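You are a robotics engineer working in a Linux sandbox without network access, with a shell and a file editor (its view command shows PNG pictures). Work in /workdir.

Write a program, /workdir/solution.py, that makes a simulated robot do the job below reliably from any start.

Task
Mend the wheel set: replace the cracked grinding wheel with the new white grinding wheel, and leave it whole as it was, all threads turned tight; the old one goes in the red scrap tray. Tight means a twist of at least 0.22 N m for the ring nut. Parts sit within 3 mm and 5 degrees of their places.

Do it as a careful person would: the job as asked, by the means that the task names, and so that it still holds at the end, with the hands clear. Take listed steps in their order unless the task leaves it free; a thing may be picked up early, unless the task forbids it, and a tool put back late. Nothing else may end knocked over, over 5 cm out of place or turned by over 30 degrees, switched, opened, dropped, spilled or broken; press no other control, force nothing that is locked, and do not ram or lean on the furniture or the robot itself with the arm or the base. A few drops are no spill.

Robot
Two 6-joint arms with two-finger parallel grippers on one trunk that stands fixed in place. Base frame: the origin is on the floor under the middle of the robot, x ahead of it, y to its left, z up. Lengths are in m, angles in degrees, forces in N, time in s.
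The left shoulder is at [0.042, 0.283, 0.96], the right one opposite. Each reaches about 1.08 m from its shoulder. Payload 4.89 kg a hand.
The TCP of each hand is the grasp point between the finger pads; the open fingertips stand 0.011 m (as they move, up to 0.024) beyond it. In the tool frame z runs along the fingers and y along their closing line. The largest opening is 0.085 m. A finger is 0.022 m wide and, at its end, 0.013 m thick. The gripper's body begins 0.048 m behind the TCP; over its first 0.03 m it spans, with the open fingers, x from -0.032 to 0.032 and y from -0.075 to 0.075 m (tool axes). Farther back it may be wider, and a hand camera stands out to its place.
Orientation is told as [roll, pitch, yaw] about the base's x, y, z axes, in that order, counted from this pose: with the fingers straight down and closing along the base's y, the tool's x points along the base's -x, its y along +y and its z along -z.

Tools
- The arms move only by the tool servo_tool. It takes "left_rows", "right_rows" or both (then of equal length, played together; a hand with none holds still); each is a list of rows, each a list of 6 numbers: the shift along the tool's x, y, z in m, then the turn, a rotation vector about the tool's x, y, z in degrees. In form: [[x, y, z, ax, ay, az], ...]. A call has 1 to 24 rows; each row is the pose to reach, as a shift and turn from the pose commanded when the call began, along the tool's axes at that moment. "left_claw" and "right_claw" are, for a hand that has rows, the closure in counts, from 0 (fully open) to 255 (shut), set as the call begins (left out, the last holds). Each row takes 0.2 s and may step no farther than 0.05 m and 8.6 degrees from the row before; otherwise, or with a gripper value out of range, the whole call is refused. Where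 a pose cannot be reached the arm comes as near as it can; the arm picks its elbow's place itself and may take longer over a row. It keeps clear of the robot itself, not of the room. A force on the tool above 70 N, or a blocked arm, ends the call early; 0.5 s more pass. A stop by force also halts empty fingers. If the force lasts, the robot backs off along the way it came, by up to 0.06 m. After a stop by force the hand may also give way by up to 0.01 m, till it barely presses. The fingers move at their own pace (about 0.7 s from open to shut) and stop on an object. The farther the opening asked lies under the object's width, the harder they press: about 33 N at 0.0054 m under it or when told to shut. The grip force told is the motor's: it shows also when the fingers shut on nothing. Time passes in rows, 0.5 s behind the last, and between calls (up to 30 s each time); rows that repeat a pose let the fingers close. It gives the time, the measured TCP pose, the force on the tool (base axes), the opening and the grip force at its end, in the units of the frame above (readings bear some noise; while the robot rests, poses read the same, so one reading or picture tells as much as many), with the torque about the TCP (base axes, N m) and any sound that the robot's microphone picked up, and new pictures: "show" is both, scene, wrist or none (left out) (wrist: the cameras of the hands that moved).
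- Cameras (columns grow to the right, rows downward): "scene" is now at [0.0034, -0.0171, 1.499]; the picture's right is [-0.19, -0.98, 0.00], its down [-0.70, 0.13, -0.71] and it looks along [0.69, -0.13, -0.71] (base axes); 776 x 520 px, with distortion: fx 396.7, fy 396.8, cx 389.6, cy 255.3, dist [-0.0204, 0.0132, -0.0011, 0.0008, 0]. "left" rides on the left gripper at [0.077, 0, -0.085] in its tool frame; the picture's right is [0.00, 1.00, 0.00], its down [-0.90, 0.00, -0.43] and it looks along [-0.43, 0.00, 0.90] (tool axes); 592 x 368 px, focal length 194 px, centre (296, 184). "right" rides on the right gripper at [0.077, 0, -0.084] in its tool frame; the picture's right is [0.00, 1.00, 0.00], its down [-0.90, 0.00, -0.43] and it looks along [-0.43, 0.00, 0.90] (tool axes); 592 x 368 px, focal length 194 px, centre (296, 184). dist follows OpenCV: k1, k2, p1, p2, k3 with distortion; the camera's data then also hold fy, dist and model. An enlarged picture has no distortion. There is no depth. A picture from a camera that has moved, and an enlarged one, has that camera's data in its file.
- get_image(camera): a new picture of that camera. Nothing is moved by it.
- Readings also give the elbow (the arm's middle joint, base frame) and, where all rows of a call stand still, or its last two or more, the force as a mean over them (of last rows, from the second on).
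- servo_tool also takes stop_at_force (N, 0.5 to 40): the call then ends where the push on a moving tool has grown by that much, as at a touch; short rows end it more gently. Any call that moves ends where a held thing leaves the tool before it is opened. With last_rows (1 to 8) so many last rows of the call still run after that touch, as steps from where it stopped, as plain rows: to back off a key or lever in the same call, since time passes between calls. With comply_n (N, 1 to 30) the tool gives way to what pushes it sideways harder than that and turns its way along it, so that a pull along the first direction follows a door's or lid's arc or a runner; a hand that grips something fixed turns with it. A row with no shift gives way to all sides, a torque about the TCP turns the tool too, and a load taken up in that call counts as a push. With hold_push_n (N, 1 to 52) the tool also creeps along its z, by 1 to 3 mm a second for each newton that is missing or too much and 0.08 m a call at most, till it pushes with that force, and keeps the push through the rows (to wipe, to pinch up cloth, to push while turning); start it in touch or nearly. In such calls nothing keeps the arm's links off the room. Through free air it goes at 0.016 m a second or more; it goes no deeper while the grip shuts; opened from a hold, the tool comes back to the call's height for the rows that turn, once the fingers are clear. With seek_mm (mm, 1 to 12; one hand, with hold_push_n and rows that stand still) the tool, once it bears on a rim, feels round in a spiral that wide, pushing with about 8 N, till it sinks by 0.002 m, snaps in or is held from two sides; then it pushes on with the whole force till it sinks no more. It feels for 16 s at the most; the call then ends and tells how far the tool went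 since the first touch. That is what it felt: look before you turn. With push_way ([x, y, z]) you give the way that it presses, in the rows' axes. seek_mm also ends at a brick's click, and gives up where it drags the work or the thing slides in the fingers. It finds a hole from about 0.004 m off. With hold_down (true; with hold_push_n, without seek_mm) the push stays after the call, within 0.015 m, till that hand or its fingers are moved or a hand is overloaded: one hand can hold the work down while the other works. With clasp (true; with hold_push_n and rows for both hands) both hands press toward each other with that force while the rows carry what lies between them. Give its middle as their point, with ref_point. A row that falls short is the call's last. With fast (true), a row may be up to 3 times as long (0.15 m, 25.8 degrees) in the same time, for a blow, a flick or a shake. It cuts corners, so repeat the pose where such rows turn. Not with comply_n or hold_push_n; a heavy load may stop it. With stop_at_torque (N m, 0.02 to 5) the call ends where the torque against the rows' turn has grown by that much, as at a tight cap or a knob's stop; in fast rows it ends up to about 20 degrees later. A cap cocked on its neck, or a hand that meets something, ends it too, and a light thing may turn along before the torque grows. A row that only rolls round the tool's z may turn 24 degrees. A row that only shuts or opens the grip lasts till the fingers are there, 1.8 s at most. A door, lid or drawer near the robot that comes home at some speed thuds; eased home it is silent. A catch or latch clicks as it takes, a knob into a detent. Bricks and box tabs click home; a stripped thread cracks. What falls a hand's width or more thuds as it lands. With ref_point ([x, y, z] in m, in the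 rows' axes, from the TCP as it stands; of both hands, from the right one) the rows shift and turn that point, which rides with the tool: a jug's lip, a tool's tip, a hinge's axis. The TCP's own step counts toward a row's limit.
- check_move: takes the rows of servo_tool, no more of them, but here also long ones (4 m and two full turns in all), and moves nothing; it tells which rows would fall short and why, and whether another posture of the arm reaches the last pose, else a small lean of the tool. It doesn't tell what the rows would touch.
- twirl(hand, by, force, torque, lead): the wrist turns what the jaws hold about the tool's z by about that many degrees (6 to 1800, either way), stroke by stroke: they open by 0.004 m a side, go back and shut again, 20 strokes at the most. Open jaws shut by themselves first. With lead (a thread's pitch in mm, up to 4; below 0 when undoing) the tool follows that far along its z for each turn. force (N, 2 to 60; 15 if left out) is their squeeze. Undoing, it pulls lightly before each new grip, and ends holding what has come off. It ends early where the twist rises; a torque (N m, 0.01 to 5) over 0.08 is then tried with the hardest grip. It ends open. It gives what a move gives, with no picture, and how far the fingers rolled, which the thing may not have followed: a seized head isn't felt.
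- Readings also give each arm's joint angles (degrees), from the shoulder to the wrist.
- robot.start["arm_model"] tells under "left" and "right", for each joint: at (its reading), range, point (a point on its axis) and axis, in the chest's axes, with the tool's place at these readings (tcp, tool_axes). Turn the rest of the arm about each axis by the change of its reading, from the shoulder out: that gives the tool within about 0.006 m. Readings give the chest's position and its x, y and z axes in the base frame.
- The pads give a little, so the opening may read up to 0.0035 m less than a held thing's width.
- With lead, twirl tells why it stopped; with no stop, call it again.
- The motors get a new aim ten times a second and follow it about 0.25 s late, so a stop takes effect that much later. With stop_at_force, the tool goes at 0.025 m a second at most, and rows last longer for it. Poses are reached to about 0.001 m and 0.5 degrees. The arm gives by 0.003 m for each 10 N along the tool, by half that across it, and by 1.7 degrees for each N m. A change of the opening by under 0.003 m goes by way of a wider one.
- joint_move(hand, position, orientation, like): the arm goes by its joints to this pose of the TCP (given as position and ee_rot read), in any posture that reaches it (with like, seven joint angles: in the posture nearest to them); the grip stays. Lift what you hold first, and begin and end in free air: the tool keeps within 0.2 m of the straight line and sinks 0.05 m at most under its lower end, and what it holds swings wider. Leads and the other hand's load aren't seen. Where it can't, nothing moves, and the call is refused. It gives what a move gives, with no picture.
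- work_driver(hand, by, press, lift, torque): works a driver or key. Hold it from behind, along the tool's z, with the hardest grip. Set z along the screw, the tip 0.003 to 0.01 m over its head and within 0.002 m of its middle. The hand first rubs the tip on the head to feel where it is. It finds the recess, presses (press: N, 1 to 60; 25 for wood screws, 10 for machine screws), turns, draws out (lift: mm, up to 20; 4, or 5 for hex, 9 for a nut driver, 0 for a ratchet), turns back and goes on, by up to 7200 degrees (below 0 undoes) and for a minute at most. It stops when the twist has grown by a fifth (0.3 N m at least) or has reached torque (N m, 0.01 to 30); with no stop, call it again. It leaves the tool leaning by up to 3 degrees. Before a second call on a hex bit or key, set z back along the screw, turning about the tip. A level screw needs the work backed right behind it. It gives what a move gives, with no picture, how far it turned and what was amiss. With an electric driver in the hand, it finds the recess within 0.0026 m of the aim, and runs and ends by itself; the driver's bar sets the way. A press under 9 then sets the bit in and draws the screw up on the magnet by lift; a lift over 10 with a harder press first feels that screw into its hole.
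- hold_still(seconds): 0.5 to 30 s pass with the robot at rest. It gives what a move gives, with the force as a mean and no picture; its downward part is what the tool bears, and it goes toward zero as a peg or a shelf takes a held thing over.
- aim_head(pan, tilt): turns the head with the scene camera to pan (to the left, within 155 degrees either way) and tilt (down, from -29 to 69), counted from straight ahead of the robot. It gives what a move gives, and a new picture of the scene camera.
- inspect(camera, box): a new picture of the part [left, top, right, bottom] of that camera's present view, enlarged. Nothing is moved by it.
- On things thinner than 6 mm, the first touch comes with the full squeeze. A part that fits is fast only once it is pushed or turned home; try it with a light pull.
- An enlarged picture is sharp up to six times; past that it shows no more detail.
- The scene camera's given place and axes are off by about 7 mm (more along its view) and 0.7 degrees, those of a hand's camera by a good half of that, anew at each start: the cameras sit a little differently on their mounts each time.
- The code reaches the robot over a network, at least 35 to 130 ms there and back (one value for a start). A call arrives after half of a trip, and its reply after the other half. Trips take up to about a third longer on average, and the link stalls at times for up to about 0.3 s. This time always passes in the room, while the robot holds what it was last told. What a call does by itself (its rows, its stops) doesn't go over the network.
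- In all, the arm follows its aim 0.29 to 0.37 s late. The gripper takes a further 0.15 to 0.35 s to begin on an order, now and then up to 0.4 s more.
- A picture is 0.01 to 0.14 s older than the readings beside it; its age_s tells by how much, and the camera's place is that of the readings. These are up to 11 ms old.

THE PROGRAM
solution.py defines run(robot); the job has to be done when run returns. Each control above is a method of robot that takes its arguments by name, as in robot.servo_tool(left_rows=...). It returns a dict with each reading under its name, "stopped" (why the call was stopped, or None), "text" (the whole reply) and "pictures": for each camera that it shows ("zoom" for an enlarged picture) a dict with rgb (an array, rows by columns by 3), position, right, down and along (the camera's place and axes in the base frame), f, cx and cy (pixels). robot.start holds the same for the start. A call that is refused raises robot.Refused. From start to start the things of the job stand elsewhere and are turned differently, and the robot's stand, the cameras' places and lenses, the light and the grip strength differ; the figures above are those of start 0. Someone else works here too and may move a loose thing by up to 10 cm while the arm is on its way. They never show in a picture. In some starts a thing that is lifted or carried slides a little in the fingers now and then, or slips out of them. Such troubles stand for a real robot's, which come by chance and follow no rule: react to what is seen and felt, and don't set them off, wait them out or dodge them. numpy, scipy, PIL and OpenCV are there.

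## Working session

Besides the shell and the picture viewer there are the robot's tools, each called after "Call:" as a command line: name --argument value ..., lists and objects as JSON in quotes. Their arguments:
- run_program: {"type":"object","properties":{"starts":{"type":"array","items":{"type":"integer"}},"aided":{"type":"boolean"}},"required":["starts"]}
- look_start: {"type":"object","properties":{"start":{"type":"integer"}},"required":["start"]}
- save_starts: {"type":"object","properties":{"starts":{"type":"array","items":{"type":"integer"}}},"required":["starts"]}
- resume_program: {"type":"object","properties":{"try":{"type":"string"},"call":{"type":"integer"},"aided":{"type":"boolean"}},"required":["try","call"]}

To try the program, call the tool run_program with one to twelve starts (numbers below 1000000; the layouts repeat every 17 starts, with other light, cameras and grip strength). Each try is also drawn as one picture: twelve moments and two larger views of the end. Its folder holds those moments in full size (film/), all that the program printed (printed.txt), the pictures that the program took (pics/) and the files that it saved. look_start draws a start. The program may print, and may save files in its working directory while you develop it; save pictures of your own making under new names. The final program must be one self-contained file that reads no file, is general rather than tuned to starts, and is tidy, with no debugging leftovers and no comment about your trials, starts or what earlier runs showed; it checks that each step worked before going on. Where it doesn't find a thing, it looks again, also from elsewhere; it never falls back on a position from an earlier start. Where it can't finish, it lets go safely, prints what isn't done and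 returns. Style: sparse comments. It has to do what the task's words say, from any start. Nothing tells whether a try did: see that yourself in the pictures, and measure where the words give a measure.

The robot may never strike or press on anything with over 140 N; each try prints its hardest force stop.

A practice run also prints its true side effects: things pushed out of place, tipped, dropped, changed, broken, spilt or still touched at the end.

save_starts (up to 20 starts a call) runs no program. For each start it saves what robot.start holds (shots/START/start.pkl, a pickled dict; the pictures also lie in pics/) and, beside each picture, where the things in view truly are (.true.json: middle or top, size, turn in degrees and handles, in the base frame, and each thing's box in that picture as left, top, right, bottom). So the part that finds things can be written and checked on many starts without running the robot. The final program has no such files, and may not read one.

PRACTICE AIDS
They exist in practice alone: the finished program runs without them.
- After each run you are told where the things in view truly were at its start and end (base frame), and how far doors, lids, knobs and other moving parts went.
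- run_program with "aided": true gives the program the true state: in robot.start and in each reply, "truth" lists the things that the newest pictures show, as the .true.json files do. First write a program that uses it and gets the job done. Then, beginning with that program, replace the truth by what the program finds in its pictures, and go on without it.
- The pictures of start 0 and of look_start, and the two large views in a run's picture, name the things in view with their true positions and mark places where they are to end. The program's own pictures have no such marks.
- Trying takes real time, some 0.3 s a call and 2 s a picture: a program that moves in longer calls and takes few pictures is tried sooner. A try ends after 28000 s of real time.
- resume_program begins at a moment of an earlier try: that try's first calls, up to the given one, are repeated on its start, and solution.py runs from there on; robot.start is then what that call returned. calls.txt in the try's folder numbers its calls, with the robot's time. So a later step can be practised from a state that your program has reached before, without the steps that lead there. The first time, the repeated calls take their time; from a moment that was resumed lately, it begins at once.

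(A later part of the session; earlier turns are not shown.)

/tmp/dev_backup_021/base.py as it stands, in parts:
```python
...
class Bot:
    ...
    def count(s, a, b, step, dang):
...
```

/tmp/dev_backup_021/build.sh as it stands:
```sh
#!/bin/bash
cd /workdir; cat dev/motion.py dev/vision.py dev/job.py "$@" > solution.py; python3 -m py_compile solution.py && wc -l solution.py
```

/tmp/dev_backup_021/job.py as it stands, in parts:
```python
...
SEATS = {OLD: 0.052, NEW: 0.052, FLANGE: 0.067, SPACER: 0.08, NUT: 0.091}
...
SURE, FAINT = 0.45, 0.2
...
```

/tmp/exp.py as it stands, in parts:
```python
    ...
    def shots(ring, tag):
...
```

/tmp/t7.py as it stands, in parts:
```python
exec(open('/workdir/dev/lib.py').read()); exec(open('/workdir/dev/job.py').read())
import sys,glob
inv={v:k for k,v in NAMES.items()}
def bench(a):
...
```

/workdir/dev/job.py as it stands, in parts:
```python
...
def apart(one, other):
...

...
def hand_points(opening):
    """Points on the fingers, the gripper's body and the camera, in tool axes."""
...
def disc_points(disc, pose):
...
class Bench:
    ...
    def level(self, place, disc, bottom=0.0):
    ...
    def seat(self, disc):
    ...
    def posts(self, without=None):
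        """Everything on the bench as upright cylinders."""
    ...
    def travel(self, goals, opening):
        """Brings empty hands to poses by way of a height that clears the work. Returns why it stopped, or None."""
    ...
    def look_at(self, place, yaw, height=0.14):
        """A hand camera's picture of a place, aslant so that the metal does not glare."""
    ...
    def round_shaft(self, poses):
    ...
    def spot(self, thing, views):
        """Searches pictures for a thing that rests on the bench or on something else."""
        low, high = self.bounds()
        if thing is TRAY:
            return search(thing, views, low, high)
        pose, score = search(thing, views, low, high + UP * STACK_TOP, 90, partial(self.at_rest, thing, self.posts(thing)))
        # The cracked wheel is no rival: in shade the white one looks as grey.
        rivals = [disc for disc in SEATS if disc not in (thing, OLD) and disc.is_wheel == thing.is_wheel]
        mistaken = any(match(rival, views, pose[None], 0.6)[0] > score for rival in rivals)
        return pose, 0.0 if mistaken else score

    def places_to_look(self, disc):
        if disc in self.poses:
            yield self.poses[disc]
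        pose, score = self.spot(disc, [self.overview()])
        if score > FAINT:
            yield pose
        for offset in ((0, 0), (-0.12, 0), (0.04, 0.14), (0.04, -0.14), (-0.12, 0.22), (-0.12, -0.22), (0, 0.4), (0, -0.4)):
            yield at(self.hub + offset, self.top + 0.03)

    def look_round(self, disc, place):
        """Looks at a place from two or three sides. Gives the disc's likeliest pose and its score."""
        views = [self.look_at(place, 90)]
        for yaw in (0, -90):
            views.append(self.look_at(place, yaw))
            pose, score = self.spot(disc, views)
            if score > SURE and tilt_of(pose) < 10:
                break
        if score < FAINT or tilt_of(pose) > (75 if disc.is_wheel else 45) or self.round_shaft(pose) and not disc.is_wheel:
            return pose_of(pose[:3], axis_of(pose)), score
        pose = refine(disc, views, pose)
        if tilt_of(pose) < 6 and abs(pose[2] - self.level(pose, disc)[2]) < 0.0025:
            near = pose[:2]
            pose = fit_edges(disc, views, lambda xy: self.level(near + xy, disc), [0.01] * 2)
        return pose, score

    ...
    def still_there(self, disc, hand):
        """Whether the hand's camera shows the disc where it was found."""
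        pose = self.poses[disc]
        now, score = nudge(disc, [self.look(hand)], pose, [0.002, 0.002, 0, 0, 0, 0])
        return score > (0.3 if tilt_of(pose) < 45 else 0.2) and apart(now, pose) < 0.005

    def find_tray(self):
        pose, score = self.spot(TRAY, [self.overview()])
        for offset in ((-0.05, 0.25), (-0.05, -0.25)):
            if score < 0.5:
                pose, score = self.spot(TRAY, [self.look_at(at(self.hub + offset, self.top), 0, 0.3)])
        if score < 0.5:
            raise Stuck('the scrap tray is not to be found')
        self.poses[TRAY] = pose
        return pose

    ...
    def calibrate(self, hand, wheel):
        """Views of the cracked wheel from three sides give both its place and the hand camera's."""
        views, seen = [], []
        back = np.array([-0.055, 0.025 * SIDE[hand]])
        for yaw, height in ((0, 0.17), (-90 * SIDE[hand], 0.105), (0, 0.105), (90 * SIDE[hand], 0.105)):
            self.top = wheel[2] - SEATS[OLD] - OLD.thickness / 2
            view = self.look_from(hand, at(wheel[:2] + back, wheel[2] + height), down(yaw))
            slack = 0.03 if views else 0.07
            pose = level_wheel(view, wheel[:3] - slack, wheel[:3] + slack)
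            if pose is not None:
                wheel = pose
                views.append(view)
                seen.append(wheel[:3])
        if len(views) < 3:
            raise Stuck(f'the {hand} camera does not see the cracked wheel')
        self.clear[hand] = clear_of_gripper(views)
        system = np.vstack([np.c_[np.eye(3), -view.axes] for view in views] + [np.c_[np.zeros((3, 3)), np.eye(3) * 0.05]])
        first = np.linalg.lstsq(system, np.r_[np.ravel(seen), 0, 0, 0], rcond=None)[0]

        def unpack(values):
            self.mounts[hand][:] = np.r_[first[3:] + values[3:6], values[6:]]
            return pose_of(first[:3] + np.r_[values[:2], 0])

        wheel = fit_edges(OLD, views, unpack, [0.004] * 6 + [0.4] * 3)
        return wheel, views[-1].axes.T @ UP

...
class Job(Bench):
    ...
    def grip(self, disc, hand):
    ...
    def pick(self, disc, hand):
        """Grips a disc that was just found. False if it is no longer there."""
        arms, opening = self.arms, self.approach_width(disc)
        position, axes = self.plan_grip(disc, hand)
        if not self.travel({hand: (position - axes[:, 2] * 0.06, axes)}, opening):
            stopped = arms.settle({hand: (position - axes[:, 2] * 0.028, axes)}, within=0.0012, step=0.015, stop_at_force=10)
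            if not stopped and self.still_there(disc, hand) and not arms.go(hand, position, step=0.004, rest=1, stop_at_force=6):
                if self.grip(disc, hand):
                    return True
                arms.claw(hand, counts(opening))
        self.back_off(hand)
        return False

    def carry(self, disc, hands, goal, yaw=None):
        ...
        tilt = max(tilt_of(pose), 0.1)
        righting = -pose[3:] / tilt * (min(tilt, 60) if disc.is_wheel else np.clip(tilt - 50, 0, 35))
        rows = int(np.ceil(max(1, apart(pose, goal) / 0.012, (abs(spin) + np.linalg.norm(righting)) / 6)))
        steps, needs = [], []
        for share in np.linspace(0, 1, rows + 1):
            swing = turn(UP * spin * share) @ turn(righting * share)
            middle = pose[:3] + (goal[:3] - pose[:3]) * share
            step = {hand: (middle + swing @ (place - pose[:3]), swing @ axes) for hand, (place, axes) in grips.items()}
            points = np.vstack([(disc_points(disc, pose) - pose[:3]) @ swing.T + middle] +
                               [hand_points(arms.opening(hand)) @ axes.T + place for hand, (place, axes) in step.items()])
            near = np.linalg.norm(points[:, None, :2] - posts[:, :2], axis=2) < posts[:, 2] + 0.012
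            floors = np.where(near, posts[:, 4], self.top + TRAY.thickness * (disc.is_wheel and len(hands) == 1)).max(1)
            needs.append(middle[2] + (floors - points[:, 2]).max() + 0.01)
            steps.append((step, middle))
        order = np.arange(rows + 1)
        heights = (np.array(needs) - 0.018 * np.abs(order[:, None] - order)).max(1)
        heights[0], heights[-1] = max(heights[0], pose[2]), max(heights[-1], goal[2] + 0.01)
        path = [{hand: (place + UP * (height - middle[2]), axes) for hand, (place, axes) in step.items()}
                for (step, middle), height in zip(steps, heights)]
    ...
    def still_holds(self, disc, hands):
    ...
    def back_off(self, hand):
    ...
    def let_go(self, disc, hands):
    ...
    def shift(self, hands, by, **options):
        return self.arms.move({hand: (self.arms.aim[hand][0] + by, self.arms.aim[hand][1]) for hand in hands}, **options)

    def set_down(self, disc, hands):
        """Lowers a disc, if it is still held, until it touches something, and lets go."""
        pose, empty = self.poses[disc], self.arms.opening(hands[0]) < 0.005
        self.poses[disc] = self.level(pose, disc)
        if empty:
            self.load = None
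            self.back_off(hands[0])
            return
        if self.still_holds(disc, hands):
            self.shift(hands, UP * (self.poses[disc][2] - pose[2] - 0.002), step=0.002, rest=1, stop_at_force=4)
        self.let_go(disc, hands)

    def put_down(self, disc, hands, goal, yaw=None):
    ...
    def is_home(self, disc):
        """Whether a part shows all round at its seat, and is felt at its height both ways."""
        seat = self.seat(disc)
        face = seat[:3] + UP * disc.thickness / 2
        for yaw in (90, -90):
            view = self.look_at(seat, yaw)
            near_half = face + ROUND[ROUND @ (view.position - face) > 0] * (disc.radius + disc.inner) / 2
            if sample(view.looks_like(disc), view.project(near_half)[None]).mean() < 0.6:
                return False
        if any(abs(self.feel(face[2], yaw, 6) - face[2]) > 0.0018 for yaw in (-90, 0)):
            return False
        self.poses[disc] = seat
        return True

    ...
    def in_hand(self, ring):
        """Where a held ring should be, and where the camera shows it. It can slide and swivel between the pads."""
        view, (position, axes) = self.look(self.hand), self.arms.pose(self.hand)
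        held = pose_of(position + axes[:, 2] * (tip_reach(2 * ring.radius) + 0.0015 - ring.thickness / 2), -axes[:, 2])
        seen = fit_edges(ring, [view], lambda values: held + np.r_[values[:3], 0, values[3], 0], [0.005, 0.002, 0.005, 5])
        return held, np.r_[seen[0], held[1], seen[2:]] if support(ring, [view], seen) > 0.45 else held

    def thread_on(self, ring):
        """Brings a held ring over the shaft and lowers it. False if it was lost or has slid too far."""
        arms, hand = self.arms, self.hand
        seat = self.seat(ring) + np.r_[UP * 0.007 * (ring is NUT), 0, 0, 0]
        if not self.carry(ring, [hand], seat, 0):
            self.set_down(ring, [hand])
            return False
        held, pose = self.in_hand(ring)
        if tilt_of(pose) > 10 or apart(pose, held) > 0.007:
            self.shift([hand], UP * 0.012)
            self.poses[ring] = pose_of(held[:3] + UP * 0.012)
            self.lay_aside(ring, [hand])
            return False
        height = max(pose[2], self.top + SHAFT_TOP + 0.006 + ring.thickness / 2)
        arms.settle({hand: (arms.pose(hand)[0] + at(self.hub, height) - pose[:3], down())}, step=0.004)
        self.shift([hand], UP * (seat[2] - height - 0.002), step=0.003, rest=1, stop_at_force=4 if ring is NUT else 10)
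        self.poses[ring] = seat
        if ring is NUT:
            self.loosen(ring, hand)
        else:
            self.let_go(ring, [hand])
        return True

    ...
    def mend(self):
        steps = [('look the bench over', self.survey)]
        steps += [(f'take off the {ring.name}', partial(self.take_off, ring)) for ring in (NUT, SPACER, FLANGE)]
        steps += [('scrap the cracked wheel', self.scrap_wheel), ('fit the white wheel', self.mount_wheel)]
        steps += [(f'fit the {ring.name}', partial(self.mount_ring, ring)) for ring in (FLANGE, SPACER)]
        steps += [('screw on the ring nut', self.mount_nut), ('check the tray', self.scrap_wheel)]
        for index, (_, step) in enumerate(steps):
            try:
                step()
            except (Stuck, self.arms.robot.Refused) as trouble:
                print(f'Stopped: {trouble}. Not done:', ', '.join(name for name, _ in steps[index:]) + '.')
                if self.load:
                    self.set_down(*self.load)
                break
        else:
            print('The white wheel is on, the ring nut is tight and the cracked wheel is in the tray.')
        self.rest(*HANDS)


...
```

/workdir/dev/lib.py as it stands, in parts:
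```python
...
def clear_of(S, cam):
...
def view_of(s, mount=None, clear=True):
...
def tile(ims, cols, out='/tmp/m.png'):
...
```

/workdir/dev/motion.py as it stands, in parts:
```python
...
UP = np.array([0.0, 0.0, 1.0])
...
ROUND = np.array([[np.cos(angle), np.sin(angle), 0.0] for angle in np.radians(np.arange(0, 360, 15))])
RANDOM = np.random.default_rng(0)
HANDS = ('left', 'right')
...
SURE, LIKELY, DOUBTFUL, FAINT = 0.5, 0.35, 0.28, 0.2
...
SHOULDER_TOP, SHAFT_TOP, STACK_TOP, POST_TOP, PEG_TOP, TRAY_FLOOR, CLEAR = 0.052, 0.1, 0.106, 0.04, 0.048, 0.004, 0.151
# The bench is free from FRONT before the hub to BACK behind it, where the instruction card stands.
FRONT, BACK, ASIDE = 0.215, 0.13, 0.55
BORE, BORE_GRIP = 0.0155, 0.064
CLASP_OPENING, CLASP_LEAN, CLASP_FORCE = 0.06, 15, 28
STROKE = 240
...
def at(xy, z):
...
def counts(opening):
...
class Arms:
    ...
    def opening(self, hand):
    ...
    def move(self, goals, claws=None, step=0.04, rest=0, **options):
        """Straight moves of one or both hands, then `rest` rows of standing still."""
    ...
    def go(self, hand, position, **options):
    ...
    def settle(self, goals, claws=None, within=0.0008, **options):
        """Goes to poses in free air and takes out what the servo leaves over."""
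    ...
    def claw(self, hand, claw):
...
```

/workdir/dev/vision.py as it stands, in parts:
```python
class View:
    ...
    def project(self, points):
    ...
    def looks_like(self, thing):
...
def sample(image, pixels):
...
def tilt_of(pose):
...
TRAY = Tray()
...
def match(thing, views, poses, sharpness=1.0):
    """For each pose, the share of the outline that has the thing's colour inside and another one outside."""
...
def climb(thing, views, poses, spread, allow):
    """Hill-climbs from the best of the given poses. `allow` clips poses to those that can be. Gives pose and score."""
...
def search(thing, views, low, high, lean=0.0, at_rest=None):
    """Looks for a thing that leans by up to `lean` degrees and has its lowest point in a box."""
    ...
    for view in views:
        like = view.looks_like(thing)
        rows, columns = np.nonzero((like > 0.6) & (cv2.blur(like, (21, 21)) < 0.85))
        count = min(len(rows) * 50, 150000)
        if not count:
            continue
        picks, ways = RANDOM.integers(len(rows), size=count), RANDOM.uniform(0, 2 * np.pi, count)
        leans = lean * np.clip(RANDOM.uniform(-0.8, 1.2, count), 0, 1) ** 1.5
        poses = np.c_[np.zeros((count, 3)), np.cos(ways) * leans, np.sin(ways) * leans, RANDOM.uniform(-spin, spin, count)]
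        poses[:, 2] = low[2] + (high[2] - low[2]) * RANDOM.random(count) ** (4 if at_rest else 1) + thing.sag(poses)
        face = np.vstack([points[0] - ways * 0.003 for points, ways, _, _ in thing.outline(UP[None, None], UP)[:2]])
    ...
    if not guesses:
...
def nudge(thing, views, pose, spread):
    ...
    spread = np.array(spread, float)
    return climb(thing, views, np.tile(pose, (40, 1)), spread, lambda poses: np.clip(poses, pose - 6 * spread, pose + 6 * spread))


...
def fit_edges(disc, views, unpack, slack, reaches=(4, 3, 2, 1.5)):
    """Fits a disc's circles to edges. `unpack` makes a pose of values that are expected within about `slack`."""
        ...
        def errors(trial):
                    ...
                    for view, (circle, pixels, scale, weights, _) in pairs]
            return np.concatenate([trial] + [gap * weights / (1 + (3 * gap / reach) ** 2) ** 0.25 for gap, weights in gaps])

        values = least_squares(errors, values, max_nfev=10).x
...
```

```bash
cd /workdir && python3 - <<'EOF'
def rep(a,b):
    global s
    assert s.count(a)==1,(a,s.count(a)); s=s.replace(a,b)
p='dev/vision.py'; s=open(p).read()
rep('''        poses = np.c_[np.zeros((count, 3)), np.cos(ways) * leans, np.sin(ways) * leans, RANDOM.uniform(-spin, spin, count)]
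''','''        spins = RANDOM.uniform(-spin, spin, count)
        poses = np.c_[np.zeros((count, 3)), np.cos(ways) * leans, np.sin(ways) * leans, spins]
''')
rep('''    return climb(thing, views, np.tile(pose, (40, 1)), spread, lambda poses: np.clip(poses, pose - 6 * spread, pose + 6 * spread))
''','''    allow = partial(np.clip, a_min=pose - 6 * spread, a_max=pose + 6 * spread)
    return climb(thing, views, np.tile(pose, (40, 1)), spread, allow)
''')
rep('''            return np.concatenate([trial] + [gap * weights / (1 + (3 * gap / reach) ** 2) ** 0.25 for gap, weights in gaps])
''','''            softened = [gap * weights / (1 + (3 * gap / reach) ** 2) ** 0.25 for gap, weights in gaps]
            return np.concatenate([trial] + softened)
''')
open(p,'w').write(s)
p='dev/job.py'; s=open(p).read()
rep('''        pose, score = search(thing, views, low, high + UP * STACK_TOP, 90, partial(self.at_rest, thing, self.posts(thing)))
''','''        at_rest = partial(self.at_rest, thing, self.posts(thing))
        pose, score = search(thing, views, low, high + UP * STACK_TOP, 90, at_rest)
''')
rep('''        for offset in ((0, 0), (-0.12, 0), (0.04, 0.14), (0.04, -0.14), (-0.12, 0.22), (-0.12, -0.22), (0, 0.4), (0, -0.4)):
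''','''        for offset in SWEEP:
''')
rep('''        if score < FAINT or tilt_of(pose) > (75 if disc.is_wheel else 45) or self.round_shaft(pose) and not disc.is_wheel:
''','''        edges_hidden = tilt_of(pose) > 75 if disc.is_wheel else tilt_of(pose) > 45 or self.round_shaft(pose)
        if score < FAINT or edges_hidden:
''')
rep('''        system = np.vstack([np.c_[np.eye(3), -view.axes] for view in views] + [np.c_[np.zeros((3, 3)), np.eye(3) * 0.05]])
''','''        system = np.vstack([np.c_[np.eye(3), -view.axes] for view in views] + [np.eye(6)[3:] * 0.05])
''')
rep('''        if not self.travel({hand: (position - axes[:, 2] * 0.06, axes)}, opening):
            stopped = arms.settle({hand: (position - axes[:, 2] * 0.028, axes)}, within=0.0012, step=0.015, stop_at_force=10)
            if not stopped and self.still_there(disc, hand) and not arms.go(hand, position, step=0.004, rest=1, stop_at_force=6):
                if self.grip(disc, hand):
                    return True
                arms.claw(hand, counts(opening))
''','''        far, near = ({hand: (position - axes[:, 2] * back, axes)} for back in (0.06, 0.028))
        stopped = self.travel(far, opening) or arms.settle(near, within=0.0012, step=0.015, stop_at_force=10)
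        if not stopped and self.still_there(disc, hand):
            if not arms.go(hand, position, step=0.004, rest=1, stop_at_force=6):
                if self.grip(disc, hand):
                    return True
                arms.claw(hand, counts(opening))
''')
rep('''            points = np.vstack([(disc_points(disc, pose) - pose[:3]) @ swing.T + middle] +
                               [hand_points(arms.opening(hand)) @ axes.T + place for hand, (place, axes) in step.items()])
''','''            points = [hand_points(arms.opening(hand)) @ axes.T + place for hand, (place, axes) in step.items()]
            points = np.vstack(points + [(disc_points(disc, pose) - pose[:3]) @ swing.T + middle])
''')
rep('''        return self.arms.move({hand: (self.arms.aim[hand][0] + by, self.arms.aim[hand][1]) for hand in hands}, **options)
''','''        aim = self.arms.aim
        return self.arms.move({hand: (aim[hand][0] + by, aim[hand][1]) for hand in hands}, **options)
''')
rep('''        seen = fit_edges(ring, [view], lambda values: held + np.r_[values[:3], 0, values[3], 0], [0.005, 0.002, 0.005, 5])
''','''        seen = fit_edges(ring, [view], lambda slip: held + np.r_[slip[:3], 0, slip[3], 0], [0.005, 0.002, 0.005, 5])
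''')
open(p,'w').write(s)
p='dev/motion.py'; s=open(p).read()
rep("FRONT, BACK, ASIDE = 0.215, 0.13, 0.55\n","FRONT, BACK, ASIDE = 0.215, 0.13, 0.55\nSWEEP = (0, 0), (-0.12, 0), (0.04, 0.14), (0.04, -0.14), (-0.12, 0.22), (-0.12, -0.22), (0, 0.4), (0, -0.4)\n")
open(p,'w').write(s)
EOF
dev/build.sh; awk 'length>120{print FILENAME": "NR": "length": "$0}' solution.py; python3 dev/lint.py; python3 -c "import numpy; print(numpy.__version__)"; (timeout 100 python3 /tmp/t7.py 0 | head -3); sed -n 1,45p solution.py
```

```text
1256 solution.py
undefined []
unused globals ['__init__', 'run', '_']
unused attrs {'yellow'}
sag {'poses'}
outline {'ups'}
2.3.5
021_start52 15 [1, 1, 0] 0.65 e1 t90 a20  1.3s | 0.56 e1 t90 a18  1.9s
021_start52 18 [1, 1, 1] 0.73 e3 t90 a21  1.2s | 0.73 e2 t90 a20  1.9s
021_start52 23 [1, 1, 1] 0.58 e3 t90 a20  1.4s | 0.61 e2 t90 a21  1.8s
"""Mends the wheel set: changes the cracked grinding wheel for the white one and tightens the ring nut.

Views of the cracked wheel give the hub's place and correct the cameras. Nut, spacer and flange are laid aside, the
wheels are changed, and the rings go back on. Each part is looked for before it is picked and checked after it is
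set, so one that slips or is moved is found and fetched again.
"""
from functools import partial

import cv2
import numpy as np
from scipy.optimize import least_squares
from scipy.spatial.transform import Rotation

UP = np.array([0.0, 0.0, 1.0])
TOOL_DOWN = np.diag([-1.0, 1.0, -1.0])
ROUND = np.array([[np.cos(angle), np.sin(angle), 0.0] for angle in np.radians(np.arange(0, 360, 15))])
RANDOM = np.random.default_rng(0)

HANDS = ('left', 'right')
SIDE = {'left': 1, 'right': -1}
REACH, OPEN = 0.92, 0.085
TRIES = 12
SURE, LIKELY, DOUBTFUL, FAINT = 0.5, 0.35, 0.28, 0.2
BENCH_COLOUR = np.array([0.79, 1.0, 1.29])
GREY = dict(red=(-0.1, 0.1), blue=(-0.12, 0.1))

# Heights over the bench: on the hub, on the white wheel's stand, in the tray, and of a TCP that clears them all.
SHOULDER_TOP, SHAFT_TOP, STACK_TOP, POST_TOP, PEG_TOP, TRAY_FLOOR, CLEAR = 0.052, 0.1, 0.106, 0.04, 0.048, 0.004, 0.151
# The bench is free from FRONT before the hub to BACK behind it, where the instruction card stands.
FRONT, BACK, ASIDE = 0.215, 0.13, 0.55
SWEEP = (0, 0), (-0.12, 0), (0.04, 0.14), (0.04, -0.14), (-0.12, 0.22), (-0.12, -0.22), (0, 0.4), (0, -0.4)
BORE, BORE_GRIP = 0.0155, 0.064
CLASP_OPENING, CLASP_LEAN, CLASP_FORCE = 0.06, 15, 28
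STROKE = 240
LEAD = 0.002 * STROKE / 360
TIGHT, ENOUGH = 0.27, 0.34


def turn(vector):
    return Rotation.from_rotvec(vector, degrees=True).as_matrix()


def turn_of(matrix):
    return Rotation.from_matrix(matrix).as_rotvec(degrees=True)

Traceback (most recent call last):
  File "/tmp/t7.py", line 24, in <module>
    print(r,i,vis,' | '.join(out),flush=True)
    ~~~~~^^^^^^^^^^^^^^^^^^^^^^^^^^^^^^^^^^^^
BrokenPipeError: [Errno 32] Broken pipe
Exception ignored on flushing sys.stdout:
BrokenPipeError: [Errno 32] Broken pipe
```

Call:
run_program --starts '[100,101,102,103,104,105,106,107,108,109,110,111]' --aided false

```text
start 100: the program ran to its end; ended at 809 s after 408 calls; force stops 0; side effects: none; picture: runs/023_start100/film.png
truly, at the start (base frame, m): wheel hub middle [0.768, -0.02, 0.791], turned -90.0 degrees; white grinding wheel middle [0.768, -0.26, 0.767], turned -90.0 degrees; wheel flange middle [0.768, -0.02, 0.793], turned -90.0 degrees; spacer ring middle [0.768, -0.02, 0.805], turned -90.0 degrees; ring nut middle [0.768, -0.02, 0.819], turned -90.0 degrees; cracked grinding wheel middle [0.768, -0.02, 0.779], turned -90.0 degrees; wheel scrap top [0.768, 0.24, 0.724], turned -90.0 degrees; red scrap tray middle [0.768, 0.24, 0.735], turned -90.0 degrees
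truly, at the end (base frame, m): wheel hub middle [0.768, -0.02, 0.791], turned -93.0 degrees; white grinding wheel middle [0.768, -0.02, 0.779], turned -92.0 degrees; wheel flange middle [0.768, -0.02, 0.793], turned -79.0 degrees; spacer ring middle [0.768, -0.02, 0.805], turned -88.0 degrees; ring nut middle [0.768, -0.02, 0.819], turned -29.0 degrees; cracked grinding wheel middle [0.765, 0.236, 0.731], turned -88.0 degrees; wheel scrap top [0.768, 0.24, 0.724], turned -90.0 degrees; red scrap tray middle [0.768, 0.24, 0.735], turned -90.0 degrees
The white wheel is on, the ring nut is tight and the cracked wheel is in the tray.

start 101: the program ran to its end; ended at 837 s after 408 calls; force stops 0; side effects: none; picture: runs/023_start101/film.png
truly, at the start (base frame, m): wheel hub middle [0.868, -0.07, 0.791], turned -90.0 degrees; white grinding wheel middle [0.868, -0.31, 0.767], turned -90.0 degrees; wheel flange middle [0.868, -0.07, 0.793], turned -90.0 degrees; spacer ring middle [0.868, -0.07, 0.805], turned -90.0 degrees; ring nut middle [0.868, -0.07, 0.819], turned -90.0 degrees; cracked grinding wheel middle [0.868, -0.07, 0.779], turned -90.0 degrees; wheel scrap top [0.868, 0.19, 0.724], turned -90.0 degrees; red scrap tray middle [0.868, 0.19, 0.735], turned -90.0 degrees
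truly, at the end (base frame, m): wheel hub middle [0.868, -0.07, 0.791], turned -93.0 degrees; white grinding wheel middle [0.868, -0.07, 0.779], turned -93.0 degrees; wheel flange middle [0.868, -0.07, 0.793], turned -90.0 degrees; spacer ring middle [0.868, -0.07, 0.805], turned -90.0 degrees; ring nut middle [0.868, -0.07, 0.819], turned -32.0 degrees; cracked grinding wheel middle [0.869, 0.186, 0.731], turned -89.0 degrees; wheel scrap top [0.868, 0.19, 0.724], turned -90.0 degrees
The white wheel is on, the ring nut is tight and the cracked wheel is in the tray.

start 102: the program ran to its end; ended at 783 s after 384 calls; force stops 0; side effects: none; picture: runs/023_start102/film.png
truly, at the start (base frame, m): wheel hub middle [0.818, -0.07, 0.791], turned -90.0 degrees; white grinding wheel middle [0.818, -0.31, 0.767], turned -90.0 degrees; wheel flange middle [0.818, -0.07, 0.793], turned -90.0 degrees; spacer ring middle [0.818, -0.07, 0.805], turned -90.0 degrees; ring nut middle [0.818, -0.07, 0.819], turned -90.0 degrees; cracked grinding wheel middle [0.818, -0.07, 0.779], turned -90.0 degrees; wheel scrap top [0.818, 0.19, 0.724], turned -90.0 degrees; red scrap tray middle [0.818, 0.19, 0.735], turned -90.0 degrees
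truly, at the end (base frame, m): wheel hub middle [0.818, -0.07, 0.791], turned -93.0 degrees; white grinding wheel middle [0.818, -0.07, 0.779], turned -93.0 degrees; wheel flange middle [0.818, -0.07, 0.793], turned -90.0 degrees; spacer ring middle [0.818, -0.07, 0.805], turned -90.0 degrees; ring nut middle [0.818, -0.07, 0.819], turned -28.0 degrees; cracked grinding wheel middle [0.811, 0.194, 0.731], turned -88.0 degrees; wheel scrap top [0.818, 0.19, 0.724], turned -90.0 degrees
The white wheel is on, the ring nut is tight and the cracked wheel is in the tray.

start 103: the program ran to its end; ended at 772 s after 390 calls; force stops 0; side effects: none; picture: runs/023_start103/film.png
truly, at the start (base frame, m): wheel hub middle [0.718, 0.08, 0.791], turned -90.0 degrees; white grinding wheel middle [0.718, -0.16, 0.767], turned -90.0 degrees; wheel flange middle [0.718, 0.08, 0.793], turned -90.0 degrees; spacer ring middle [0.718, 0.08, 0.805], turned -90.0 degrees; ring nut middle [0.718, 0.08, 0.819], turned -90.0 degrees; cracked grinding wheel middle [0.718, 0.08, 0.779], turned -90.0 degrees; wheel scrap top [0.718, 0.34, 0.724], turned -90.0 degrees; red scrap tray middle [0.718, 0.34, 0.735], turned -90.0 degrees
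truly, at the end (base frame, m): wheel hub middle [0.718, 0.08, 0.791], turned -93.0 degrees; white grinding wheel middle [0.718, 0.08, 0.779], turned -93.0 degrees; wheel flange middle [0.718, 0.08, 0.793], turned -91.0 degrees; spacer ring middle [0.718, 0.08, 0.805], turned -91.0 degrees; ring nut middle [0.718, 0.08, 0.819], turned -17.0 degrees; cracked grinding wheel middle [0.721, 0.337, 0.731], turned -88.0 degrees; wheel scrap top [0.718, 0.34, 0.724], turned -90.0 degrees; red scrap tray middle [0.718, 0.34, 0.735], turned -90.0 degrees
The white wheel is on, the ring nut is tight and the cracked wheel is in the tray.

start 104: the program ran to its end; ended at 797 s after 370 calls; force stops 0; side effects: none; picture: runs/023_start104/film.png
truly, at the start (base frame, m): wheel hub middle [0.818, -0.02, 0.791], turned -90.0 degrees; white grinding wheel middle [0.818, -0.26, 0.767], turned -90.0 degrees; wheel flange middle [0.818, -0.02, 0.793], turned -90.0 degrees; spacer ring middle [0.818, -0.02, 0.805], turned -90.0 degrees; ring nut middle [0.818, -0.02, 0.819], turned -90.0 degrees; cracked grinding wheel middle [0.818, -0.02, 0.779], turned -90.0 degrees; wheel scrap top [0.818, 0.24, 0.724], turned -90.0 degrees; red scrap tray middle [0.818, 0.24, 0.735], turned -90.0 degrees
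truly, at the end (base frame, m): wheel hub middle [0.818, -0.02, 0.791], turned -93.0 degrees; white grinding wheel middle [0.818, -0.02, 0.779], turned -93.0 degrees; wheel flange middle [0.818, -0.02, 0.793], turned -90.0 degrees; spacer ring middle [0.818, -0.02, 0.805], turned -90.0 degrees; ring nut middle [0.818, -0.02, 0.819], turned -29.0 degrees; cracked grinding wheel middle [0.816, 0.237, 0.731], turned -89.0 degrees; wheel scrap top [0.818, 0.24, 0.724], turned -90.0 degrees
The white wheel is on, the ring nut is tight and the cracked wheel is in the tray.

start 105: the program ran to its end; ended at 890 s after 418 calls; force stops 0; side effects: none; picture: runs/023_start105/film.png
truly, at the start (base frame, m): wheel hub middle [0.868, -0.07, 0.791], turned -90.0 degrees; white grinding wheel middle [0.868, -0.31, 0.767], turned -90.0 degrees; wheel flange middle [0.868, -0.07, 0.793], turned -90.0 degrees; spacer ring middle [0.868, -0.07, 0.805], turned -90.0 degrees; ring nut middle [0.868, -0.07, 0.819], turned -90.0 degrees; cracked grinding wheel middle [0.868, -0.07, 0.779], turned -90.0 degrees; wheel scrap top [0.868, 0.19, 0.724], turned -90.0 degrees; red scrap tray middle [0.868, 0.19, 0.735], turned -90.0 degrees
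truly, at the end (base frame, m): wheel hub middle [0.868, -0.07, 0.791], turned -93.0 degrees; white grinding wheel middle [0.868, -0.07, 0.779], turned -92.0 degrees; wheel flange middle [0.868, -0.07, 0.793], turned -90.0 degrees; spacer ring middle [0.868, -0.07, 0.805], turned -89.0 degrees; ring nut middle [0.868, -0.07, 0.819], turned -28.0 degrees; cracked grinding wheel middle [0.865, 0.188, 0.731], turned -90.0 degrees; wheel scrap top [0.868, 0.19, 0.724], turned -90.0 degrees
The white wheel is on, the ring nut is tight and the cracked wheel is in the tray.

start 106: the program ran to its end; ended at 800 s after 397 calls; force stops 0; side effects: none; picture: runs/023_start106/film.png
truly, at the start (base frame, m): wheel hub middle [0.718, -0.02, 0.791], turned -90.0 degrees; white grinding wheel middle [0.718, -0.26, 0.767], turned -90.0 degrees; wheel flange middle [0.718, -0.02, 0.793], turned -90.0 degrees; spacer ring middle [0.718, -0.02, 0.805], turned -90.0 degrees; ring nut middle [0.718, -0.02, 0.819], turned -90.0 degrees; cracked grinding wheel middle [0.718, -0.02, 0.779], turned -90.0 degrees; wheel scrap top [0.718, 0.24, 0.724], turned -90.0 degrees; red scrap tray middle [0.718, 0.24, 0.735], turned -90.0 degrees; leaflet middle [0.986, -0.101, 0.853], turned -80.0 degrees
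truly, at the end (base frame, m): wheel hub middle [0.718, -0.02, 0.791], turned -93.0 degrees; white grinding wheel middle [0.718, -0.02, 0.779], turned -93.0 degrees; wheel flange middle [0.718, -0.02, 0.793], turned -78.0 degrees; spacer ring middle [0.718, -0.02, 0.805], turned -89.0 degrees; ring nut middle [0.718, -0.02, 0.819], turned -34.0 degrees; cracked grinding wheel middle [0.716, 0.235, 0.731], turned -88.0 degrees; wheel scrap top [0.718, 0.24, 0.724], turned -90.0 degrees; red scrap tray middle [0.718, 0.24, 0.735], turned -90.0 degrees
The white wheel is on, the ring nut is tight and the cracked wheel is in the tray.

start 107: the program ran to its end; ended at 895 s after 438 calls; force stops 0; side effects: none; picture: runs/023_start107/film.png
truly, at the start (base frame, m): wheel hub middle [0.768, -0.12, 0.791], turned -90.0 degrees; white grinding wheel middle [0.768, -0.36, 0.767], turned -90.0 degrees; wheel flange middle [0.768, -0.12, 0.793], turned -90.0 degrees; spacer ring middle [0.768, -0.12, 0.805], turned -90.0 degrees; ring nut middle [0.768, -0.12, 0.819], turned -90.0 degrees; cracked grinding wheel middle [0.768, -0.12, 0.779], turned -90.0 degrees; wheel scrap top [0.768, 0.14, 0.724], turned -90.0 degrees; red scrap tray middle [0.768, 0.14, 0.735], turned -90.0 degrees
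truly, at the end (base frame, m): wheel hub middle [0.768, -0.12, 0.791], turned -93.0 degrees; white grinding wheel middle [0.768, -0.12, 0.779], turned -92.0 degrees; wheel flange middle [0.768, -0.12, 0.793], turned -90.0 degrees; spacer ring middle [0.768, -0.12, 0.805], turned -90.0 degrees; ring nut middle [0.768, -0.12, 0.819], turned -43.0 degrees; cracked grinding wheel middle [0.767, 0.141, 0.731], turned -88.0 degrees; wheel scrap top [0.768, 0.14, 0.724], turned -90.0 degrees
The white wheel is on, the ring nut is tight and the cracked wheel is in the tray.

start 108: the program ran to its end; ended at 790 s after 389 calls; force stops 0; side effects: none; picture: runs/023_start108/film.png
truly, at the start (base frame, m): wheel hub middle [0.768, 0.08, 0.791], turned -90.0 degrees; white grinding wheel middle [0.768, -0.16, 0.767], turned -90.0 degrees; wheel flange middle [0.768, 0.08, 0.793], turned -90.0 degrees; spacer ring middle [0.768, 0.08, 0.805], turned -90.0 degrees; ring nut middle [0.768, 0.08, 0.819], turned -90.0 degrees; cracked grinding wheel middle [0.768, 0.08, 0.779], turned -90.0 degrees; wheel scrap top [0.768, 0.34, 0.724], turned -90.0 degrees; red scrap tray middle [0.768, 0.34, 0.735], turned -90.0 degrees
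truly, at the end (base frame, m): wheel hub middle [0.768, 0.08, 0.791], turned -93.0 degrees; white grinding wheel middle [0.768, 0.08, 0.779], turned -93.0 degrees; wheel flange middle [0.768, 0.08, 0.793], turned -94.0 degrees; spacer ring middle [0.768, 0.08, 0.805], turned -89.0 degrees; ring nut middle [0.768, 0.08, 0.819], turned -21.0 degrees; cracked grinding wheel middle [0.766, 0.335, 0.731], turned -86.0 degrees; wheel scrap top [0.768, 0.34, 0.724], turned -90.0 degrees; red scrap tray middle [0.768, 0.34, 0.735], turned -90.0 degrees
The white wheel is on, the ring nut is tight and the cracked wheel is in the tray.

start 109: the program ran to its end; ended at 865 s after 403 calls; force stops 0; side effects: none; picture: runs/023_start109/film.png
truly, at the start (base frame, m): wheel hub middle [0.868, -0.07, 0.791], turned -90.0 degrees; white grinding wheel middle [0.868, -0.31, 0.767], turned -90.0 degrees; wheel flange middle [0.868, -0.07, 0.793], turned -90.0 degrees; spacer ring middle [0.868, -0.07, 0.805], turned -90.0 degrees; ring nut middle [0.868, -0.07, 0.819], turned -90.0 degrees; cracked grinding wheel middle [0.868, -0.07, 0.779], turned -90.0 degrees; wheel scrap top [0.868, 0.19, 0.724], turned -90.0 degrees; red scrap tray middle [0.868, 0.19, 0.735], turned -90.0 degrees
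truly, at the end (base frame, m): wheel hub middle [0.868, -0.07, 0.791], turned -93.0 degrees; white grinding wheel middle [0.868, -0.07, 0.779], turned -94.0 degrees; wheel flange middle [0.868, -0.07, 0.793], turned -91.0 degrees; spacer ring middle [0.868, -0.07, 0.805], turned -91.0 degrees; ring nut middle [0.868, -0.07, 0.819], turned -29.0 degrees; cracked grinding wheel middle [0.863, 0.191, 0.731], turned -90.0 degrees; wheel scrap top [0.868, 0.19, 0.724], turned -90.0 degrees
The white wheel is on, the ring nut is tight and the cracked wheel is in the tray.

start 110: the program ran to its end; ended at 800 s after 389 calls; force stops 0; side effects: none; picture: runs/023_start110/film.png
truly, at the start (base frame, m): wheel hub middle [0.868, -0.07, 0.791], turned -90.0 degrees; white grinding wheel middle [0.868, -0.31, 0.767], turned -90.0 degrees; wheel flange middle [0.868, -0.07, 0.793], turned -90.0 degrees; spacer ring middle [0.868, -0.07, 0.805], turned -90.0 degrees; ring nut middle [0.868, -0.07, 0.819], turned -90.0 degrees; cracked grinding wheel middle [0.868, -0.07, 0.779], turned -90.0 degrees; wheel scrap top [0.868, 0.19, 0.724], turned -90.0 degrees; red scrap tray middle [0.868, 0.19, 0.735], turned -90.0 degrees
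truly, at the end (base frame, m): wheel hub middle [0.868, -0.07, 0.791], turned -93.0 degrees; white grinding wheel middle [0.868, -0.07, 0.779], turned -92.0 degrees; wheel flange middle [0.868, -0.07, 0.793], turned -90.0 degrees; spacer ring middle [0.868, -0.07, 0.805], turned -89.0 degrees; ring nut middle [0.868, -0.07, 0.819], turned -29.0 degrees; cracked grinding wheel middle [0.87, 0.191, 0.731], turned -86.0 degrees; wheel scrap top [0.868, 0.19, 0.724], turned -90.0 degrees
The white wheel is on, the ring nut is tight and the cracked wheel is in the tray.

start 111: the program ran to its end; ended at 806 s after 393 calls; force stops 0; side effects: none; picture: runs/023_start111/film.png
truly, at the start (base frame, m): wheel hub middle [0.718, -0.02, 0.791], turned -90.0 degrees; white grinding wheel middle [0.718, -0.26, 0.767], turned -90.0 degrees; wheel flange middle [0.718, -0.02, 0.793], turned -90.0 degrees; spacer ring middle [0.718, -0.02, 0.805], turned -90.0 degrees; ring nut middle [0.718, -0.02, 0.819], turned -90.0 degrees; cracked grinding wheel middle [0.718, -0.02, 0.779], turned -90.0 degrees; wheel scrap top [0.718, 0.24, 0.724], turned -90.0 degrees; red scrap tray middle [0.718, 0.24, 0.735], turned -90.0 degrees
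truly, at the end (base frame, m): wheel hub middle [0.718, -0.02, 0.791], turned -93.0 degrees; white grinding wheel middle [0.718, -0.02, 0.779], turned -92.0 degrees; wheel flange middle [0.718, -0.02, 0.793], turned -90.0 degrees; spacer ring middle [0.718, -0.02, 0.805], turned -90.0 degrees; ring nut middle [0.718, -0.02, 0.819], turned -26.0 degrees; cracked grinding wheel middle [0.71, 0.239, 0.731], turned -88.0 degrees; wheel scrap top [0.718, 0.24, 0.724], turned -90.0 degrees; red scrap tray middle [0.718, 0.24, 0.735], turned -90.0 degrees
The white wheel is on, the ring nut is tight and the cracked wheel is in the tray.
```

```bash
cd /workdir && cp solution.py /workdir/dev/solution_023.py && head -5 runs/023_start107/calls.txt | cut -c1-250; for r in runs/023_*; do echo "${r##*/} left-tool: $(grep -c 'left the tool' $r/calls.txt) sounds: $(grep -c -i -E 'thud|crack' $r/calls.txt) pics: $(ls $r/pics | grep -c png)"; done
```

```text
1 2.3 s servo_tool
2 2.4 s get_image
3 7.0 s servo_tool
4 7.1 s get_image
5 11.3 s servo_tool
023_start100 left-tool: 0 sounds: 0 pics: 68
023_start101 left-tool: 0 sounds: 0 pics: 69
023_start102 left-tool: 0 sounds: 0 pics: 68
023_start103 left-tool: 0 sounds: 0 pics: 67
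023_start104 left-tool: 0 sounds: 0 pics: 67
023_start105 left-tool: 0 sounds: 0 pics: 69
023_start106 left-tool: 0 sounds: 0 pics: 70
023_start107 left-tool: 0 sounds: 0 pics: 73
023_start108 left-tool: 0 sounds: 0 pics: 68
023_start109 left-tool: 0 sounds: 0 pics: 75
023_start110 left-tool: 0 sounds: 0 pics: 67
023_start111 left-tool: 0 sounds: 0 pics: 69
```

View /workdir/runs/023_start107/film.png

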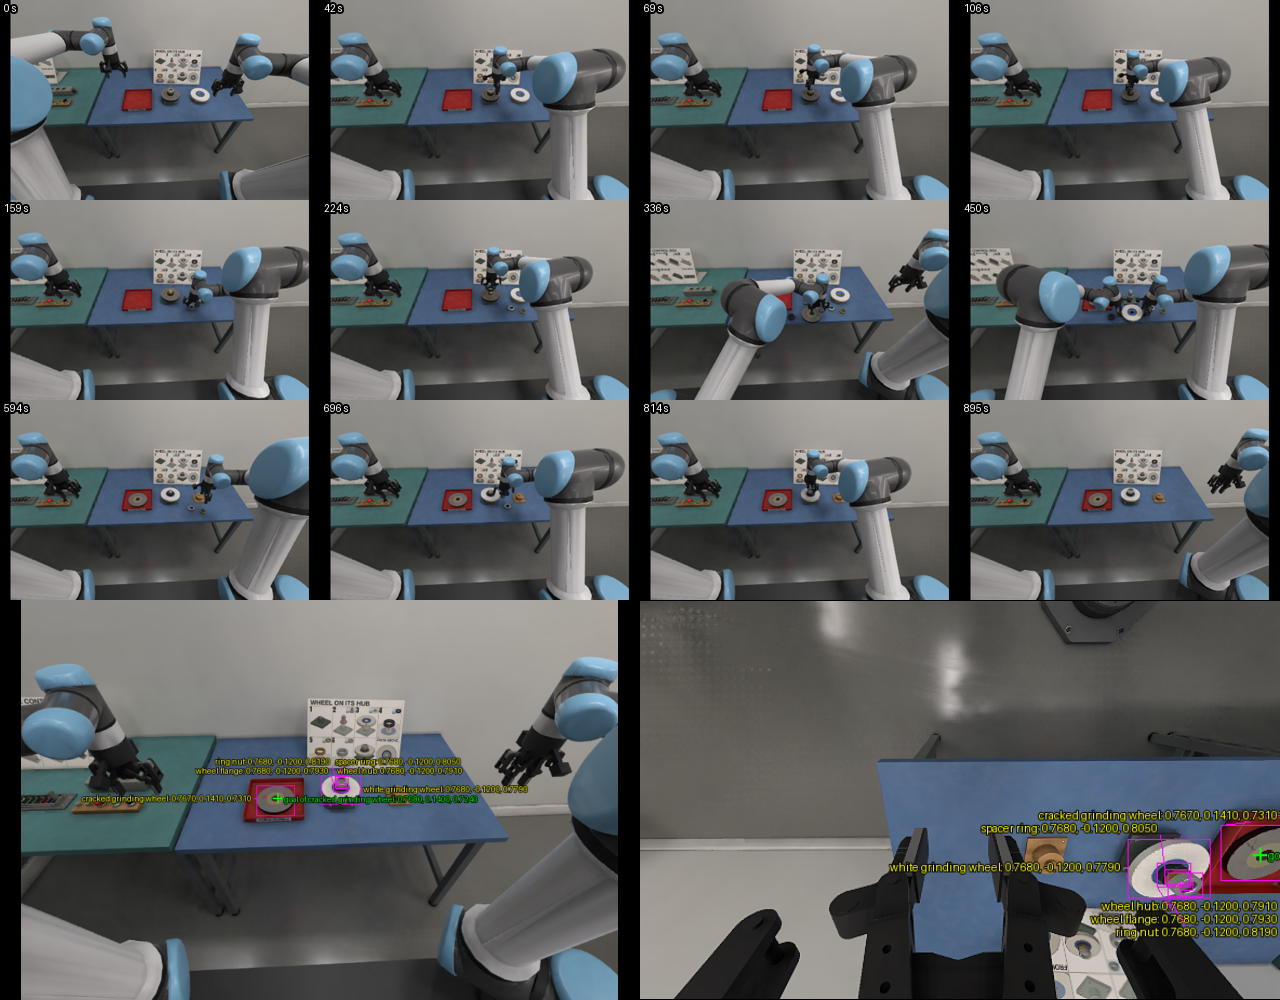

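```bash
cd /workdir && python3 - <<'EOF'
def rep(a,b):
    global s
    assert s.count(a)==1,(a,s.count(a)); s=s.replace(a,b)
p='dev/job.py'; s=open(p).read()
rep('''        return score > (0.3 if tilt_of(pose) < 45 else 0.2) and apart(now, pose) < 0.005
''','''        there = score > (DOUBTFUL if tilt_of(pose) < 45 else FAINT) and apart(now, pose) < 0.005
        if not there:
            print(f'The {disc.name} is not where it was seen.')
        return there
''')
rep('''        pose, empty = self.poses[disc], self.arms.opening(hands[0]) < 0.005
        self.poses[disc] = self.level(pose, disc)
        if empty:
            self.load = None
            self.back_off(hands[0])
            return
        if self.still_holds(disc, hands):
            self.shift(hands, UP * (self.poses[disc][2] - pose[2] - 0.002), step=0.002, rest=1, stop_at_force=4)
        self.let_go(disc, hands)
''','''        pose = self.poses[disc]
        self.poses[disc] = self.level(pose, disc)
        if self.still_holds(disc, hands):
            self.shift(hands, UP * (self.poses[disc][2] - pose[2] - 0.002), step=0.002, rest=1, stop_at_force=4)
        else:
            print(f'The {disc.name} has slipped from the grip.')
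        if self.arms.opening(hands[0]) < 0.005:
            self.load = None
            self.back_off(hands[0])
        else:
            self.let_go(disc, hands)
''')
rep('''                    return True
                self.let_go(wheel, HANDS)
''','''                    return True
                print(f'The clasp on the {wheel.name} did not hold.')
                self.let_go(wheel, HANDS)
''')
rep('''        if tilt_of(pose) > 10 or apart(pose, held) > 0.007:
''','''        if tilt_of(pose) > 10 or apart(pose, held) > 0.007:
            print(f'The {ring.name} has slid in the fingers.')
''')
rep("except (Stuck, self.arms.robot.Refused) as trouble:","except (Stuck, ValueError, self.arms.robot.Refused) as trouble:")
open(p,'w').write(s)
EOF
cat > /tmp/t11.py <<'EOF'
exec(open('/tmp/t7.py').read().split("if __name__")[0])
import collections,re
R=collections.defaultdict(list)
for r in sorted(glob.glob('/workdir/runs/019_*')+glob.glob('/workdir/runs/02[012]_*')):
    S=pickle.load(open(f'{r}/shots.pkl','rb'))
    for s in S:
        last=s['tag'].split('/')[-1]
        if last.startswith('is_home'):
            d=[x for x in SEATS if last.endswith(x.name)][0]; B=bench(s); seat=B.seat(d); t=s['truth'][inv[d]]
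            if np.linalg.norm(seat[:3]-t['centre'])>0.004: continue
            view=view_of(s,s['mount'],clear_of(S,s['cam'])); face=seat[:3]+UP*d.thickness/2
            nh=face+ROUND[ROUND@(view.position-face)>0]*(d.radius+d.inner)/2
            R['home '+d.name].append(sample(view.looks_like(d),view.project(nh)[None]).mean())
    T=open(f'{r}/trace.txt').read().split('\n'); ctx=''
    for k,l in enumerate(T):
        w=l.strip()
        if re.match(r'(sight_wheel|calibrate|align|find_tray|find |still_there|in_hand)',w): ctx=w.split()[0]
        if w.startswith('=> feel'): ctx='after'
        m=re.match(r'(search|nudge) (\w+).* t([\d.]+), ([\d.]+)\) err \[(.*?)\]',w)
        if m and ctx!='find' and max(abs(float(x)) for x in m[5].split(','))<(40 if ctx in('sight_wheel','calibrate','after') else 10) and float(m[3])<10: R[ctx+' '+m[2]].append(float(m[4]))
        m=re.match(r'support (\w+).* ([\d.]+)',w)
        if m: R[ctx+' support '+m[1]].append(float(m[2]))
for k,v in sorted(R.items()): print('%-32s %4d'%(k,len(v)),np.percentile(v,[0,2,10,50,100]).round(2))
EOF
python3 /tmp/t11.py
```

```text
after cracked                      48 [0.58 0.58 0.59 0.61 0.63]
after support cracked              48 [0.82 0.83 0.85 0.89 0.93]
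after white                        48 [0.84 0.84 0.85 0.88 0.89]
align white                        64 [0.61 0.62 0.69 0.74 0.78]
calibrate cracked                 384 [0.46 0.52 0.54 0.58 0.67]
calibrate support cracked         384 [0.69 0.75 0.79 0.86 1.  ]
find_tray scrap                   250 [0.55 0.6  0.71 0.84 0.87]
home flange                        82 [0.73 0.86 1.   1.   1.  ]
home spacer ring                   84 [0.66 0.82 1.   1.   1.  ]
home white wheel                   84 [0.84 0.85 0.94 1.   1.  ]
in_hand support flange             41 [0.86 0.86 0.9  0.94 0.99]
in_hand support ring               41 [0.93 0.94 0.96 0.97 1.  ]
in_hand support spacer             39 [0.93 0.94 0.94 0.97 1.  ]
sight_wheel cracked                45 [0.43 0.43 0.44 0.48 0.52]
sight_wheel support cracked        48 [0.61 0.62 0.69 0.78 0.88]
still_there cracked               105 [0.54 0.56 0.56 0.58 0.63]
still_there flange                 63 [0.33 0.56 0.58 0.62 0.66]
still_there ring                   56 [0.8  0.8  0.81 0.82 0.85]
still_there spacer                 53 [0.76 0.77 0.82 0.84 0.86]
still_there white                 120 [0.56 0.58 0.63 0.77 0.84]
```

```bash
cd /workdir && python3 - <<'EOF'
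def rep(a,b):
    global s
    assert s.count(a)==1,(a,s.count(a)); s=s.replace(a,b)
p='dev/job.py'; s=open(p).read()
rep("view.project(near_half)[None]).mean() < 0.6:","view.project(near_half)[None]).mean() < 0.45:")
rep('''            if score < 0.5:
                pose, score = self.spot(TRAY, [self.look_at(at(self.hub + offset, self.top), 0, 0.3)])
        if score < 0.5:
''','''            if score < SURE:
                sighting = self.spot(TRAY, [self.look_at(at(self.hub + offset, self.top), 0, 0.3)])
                if sighting[1] > score:
                    pose, score = sighting
        if score < LIKELY:
''')
open(p,'w').write(s)
EOF
ls shots | tr '\n' ' '
```

```text
0 1 10 11 12 13 14 15 16 2 3 4 5 6 7 8 9 
```

Call:
save_starts --starts '[500,501,502,503,504,505,506,507,508,509,510,511,512,513,514,515,516,517,518,519]'

```text
shots/500: start.pkl, pics/000_scene.true.json, pics/000_right.true.json, pics/000_left.true.json
shots/501: start.pkl, pics/000_scene.true.json, pics/000_right.true.json, pics/000_left.true.json
shots/502: start.pkl, pics/000_scene.true.json, pics/000_right.true.json, pics/000_left.true.json
shots/503: start.pkl, pics/000_scene.true.json, pics/000_right.true.json, pics/000_left.true.json
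shots/504: start.pkl, pics/000_scene.true.json, pics/000_right.true.json, pics/000_left.true.json
shots/505: start.pkl, pics/000_scene.true.json, pics/000_right.true.json, pics/000_left.true.json
shots/506: start.pkl, pics/000_scene.true.json, pics/000_right.true.json, pics/000_left.true.json
shots/507: start.pkl, pics/000_scene.true.json, pics/000_right.true.json, pics/000_left.true.json
shots/508: start.pkl, pics/000_scene.true.json, pics/000_right.true.json, pics/000_left.true.json
shots/509: start.pkl, pics/000_scene.true.json, pics/000_right.true.json, pics/000_left.true.json
shots/510: start.pkl, pics/000_scene.true.json, pics/000_right.true.json, pics/000_left.true.json
shots/511: start.pkl, pics/000_scene.true.json, pics/000_right.true.json, pics/000_left.true.json
shots/512: start.pkl, pics/000_scene.true.json, pics/000_right.true.json, pics/000_left.true.json
shots/513: start.pkl, pics/000_scene.true.json, pics/000_right.true.json, pics/000_left.true.json
shots/514: start.pkl, pics/000_scene.true.json, pics/000_right.true.json, pics/000_left.true.json
shots/515: start.pkl, pics/000_scene.true.json, pics/000_right.true.json, pics/000_left.true.json
shots/516: start.pkl, pics/000_scene.true.json, pics/000_right.true.json, pics/000_left.true.json
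shots/517: start.pkl, pics/000_scene.true.json, pics/000_right.true.json, pics/000_left.true.json
shots/518: start.pkl, pics/000_scene.true.json, pics/000_right.true.json, pics/000_left.true.json
shots/519: start.pkl, pics/000_scene.true.json, pics/000_right.true.json, pics/000_left.true.json
```

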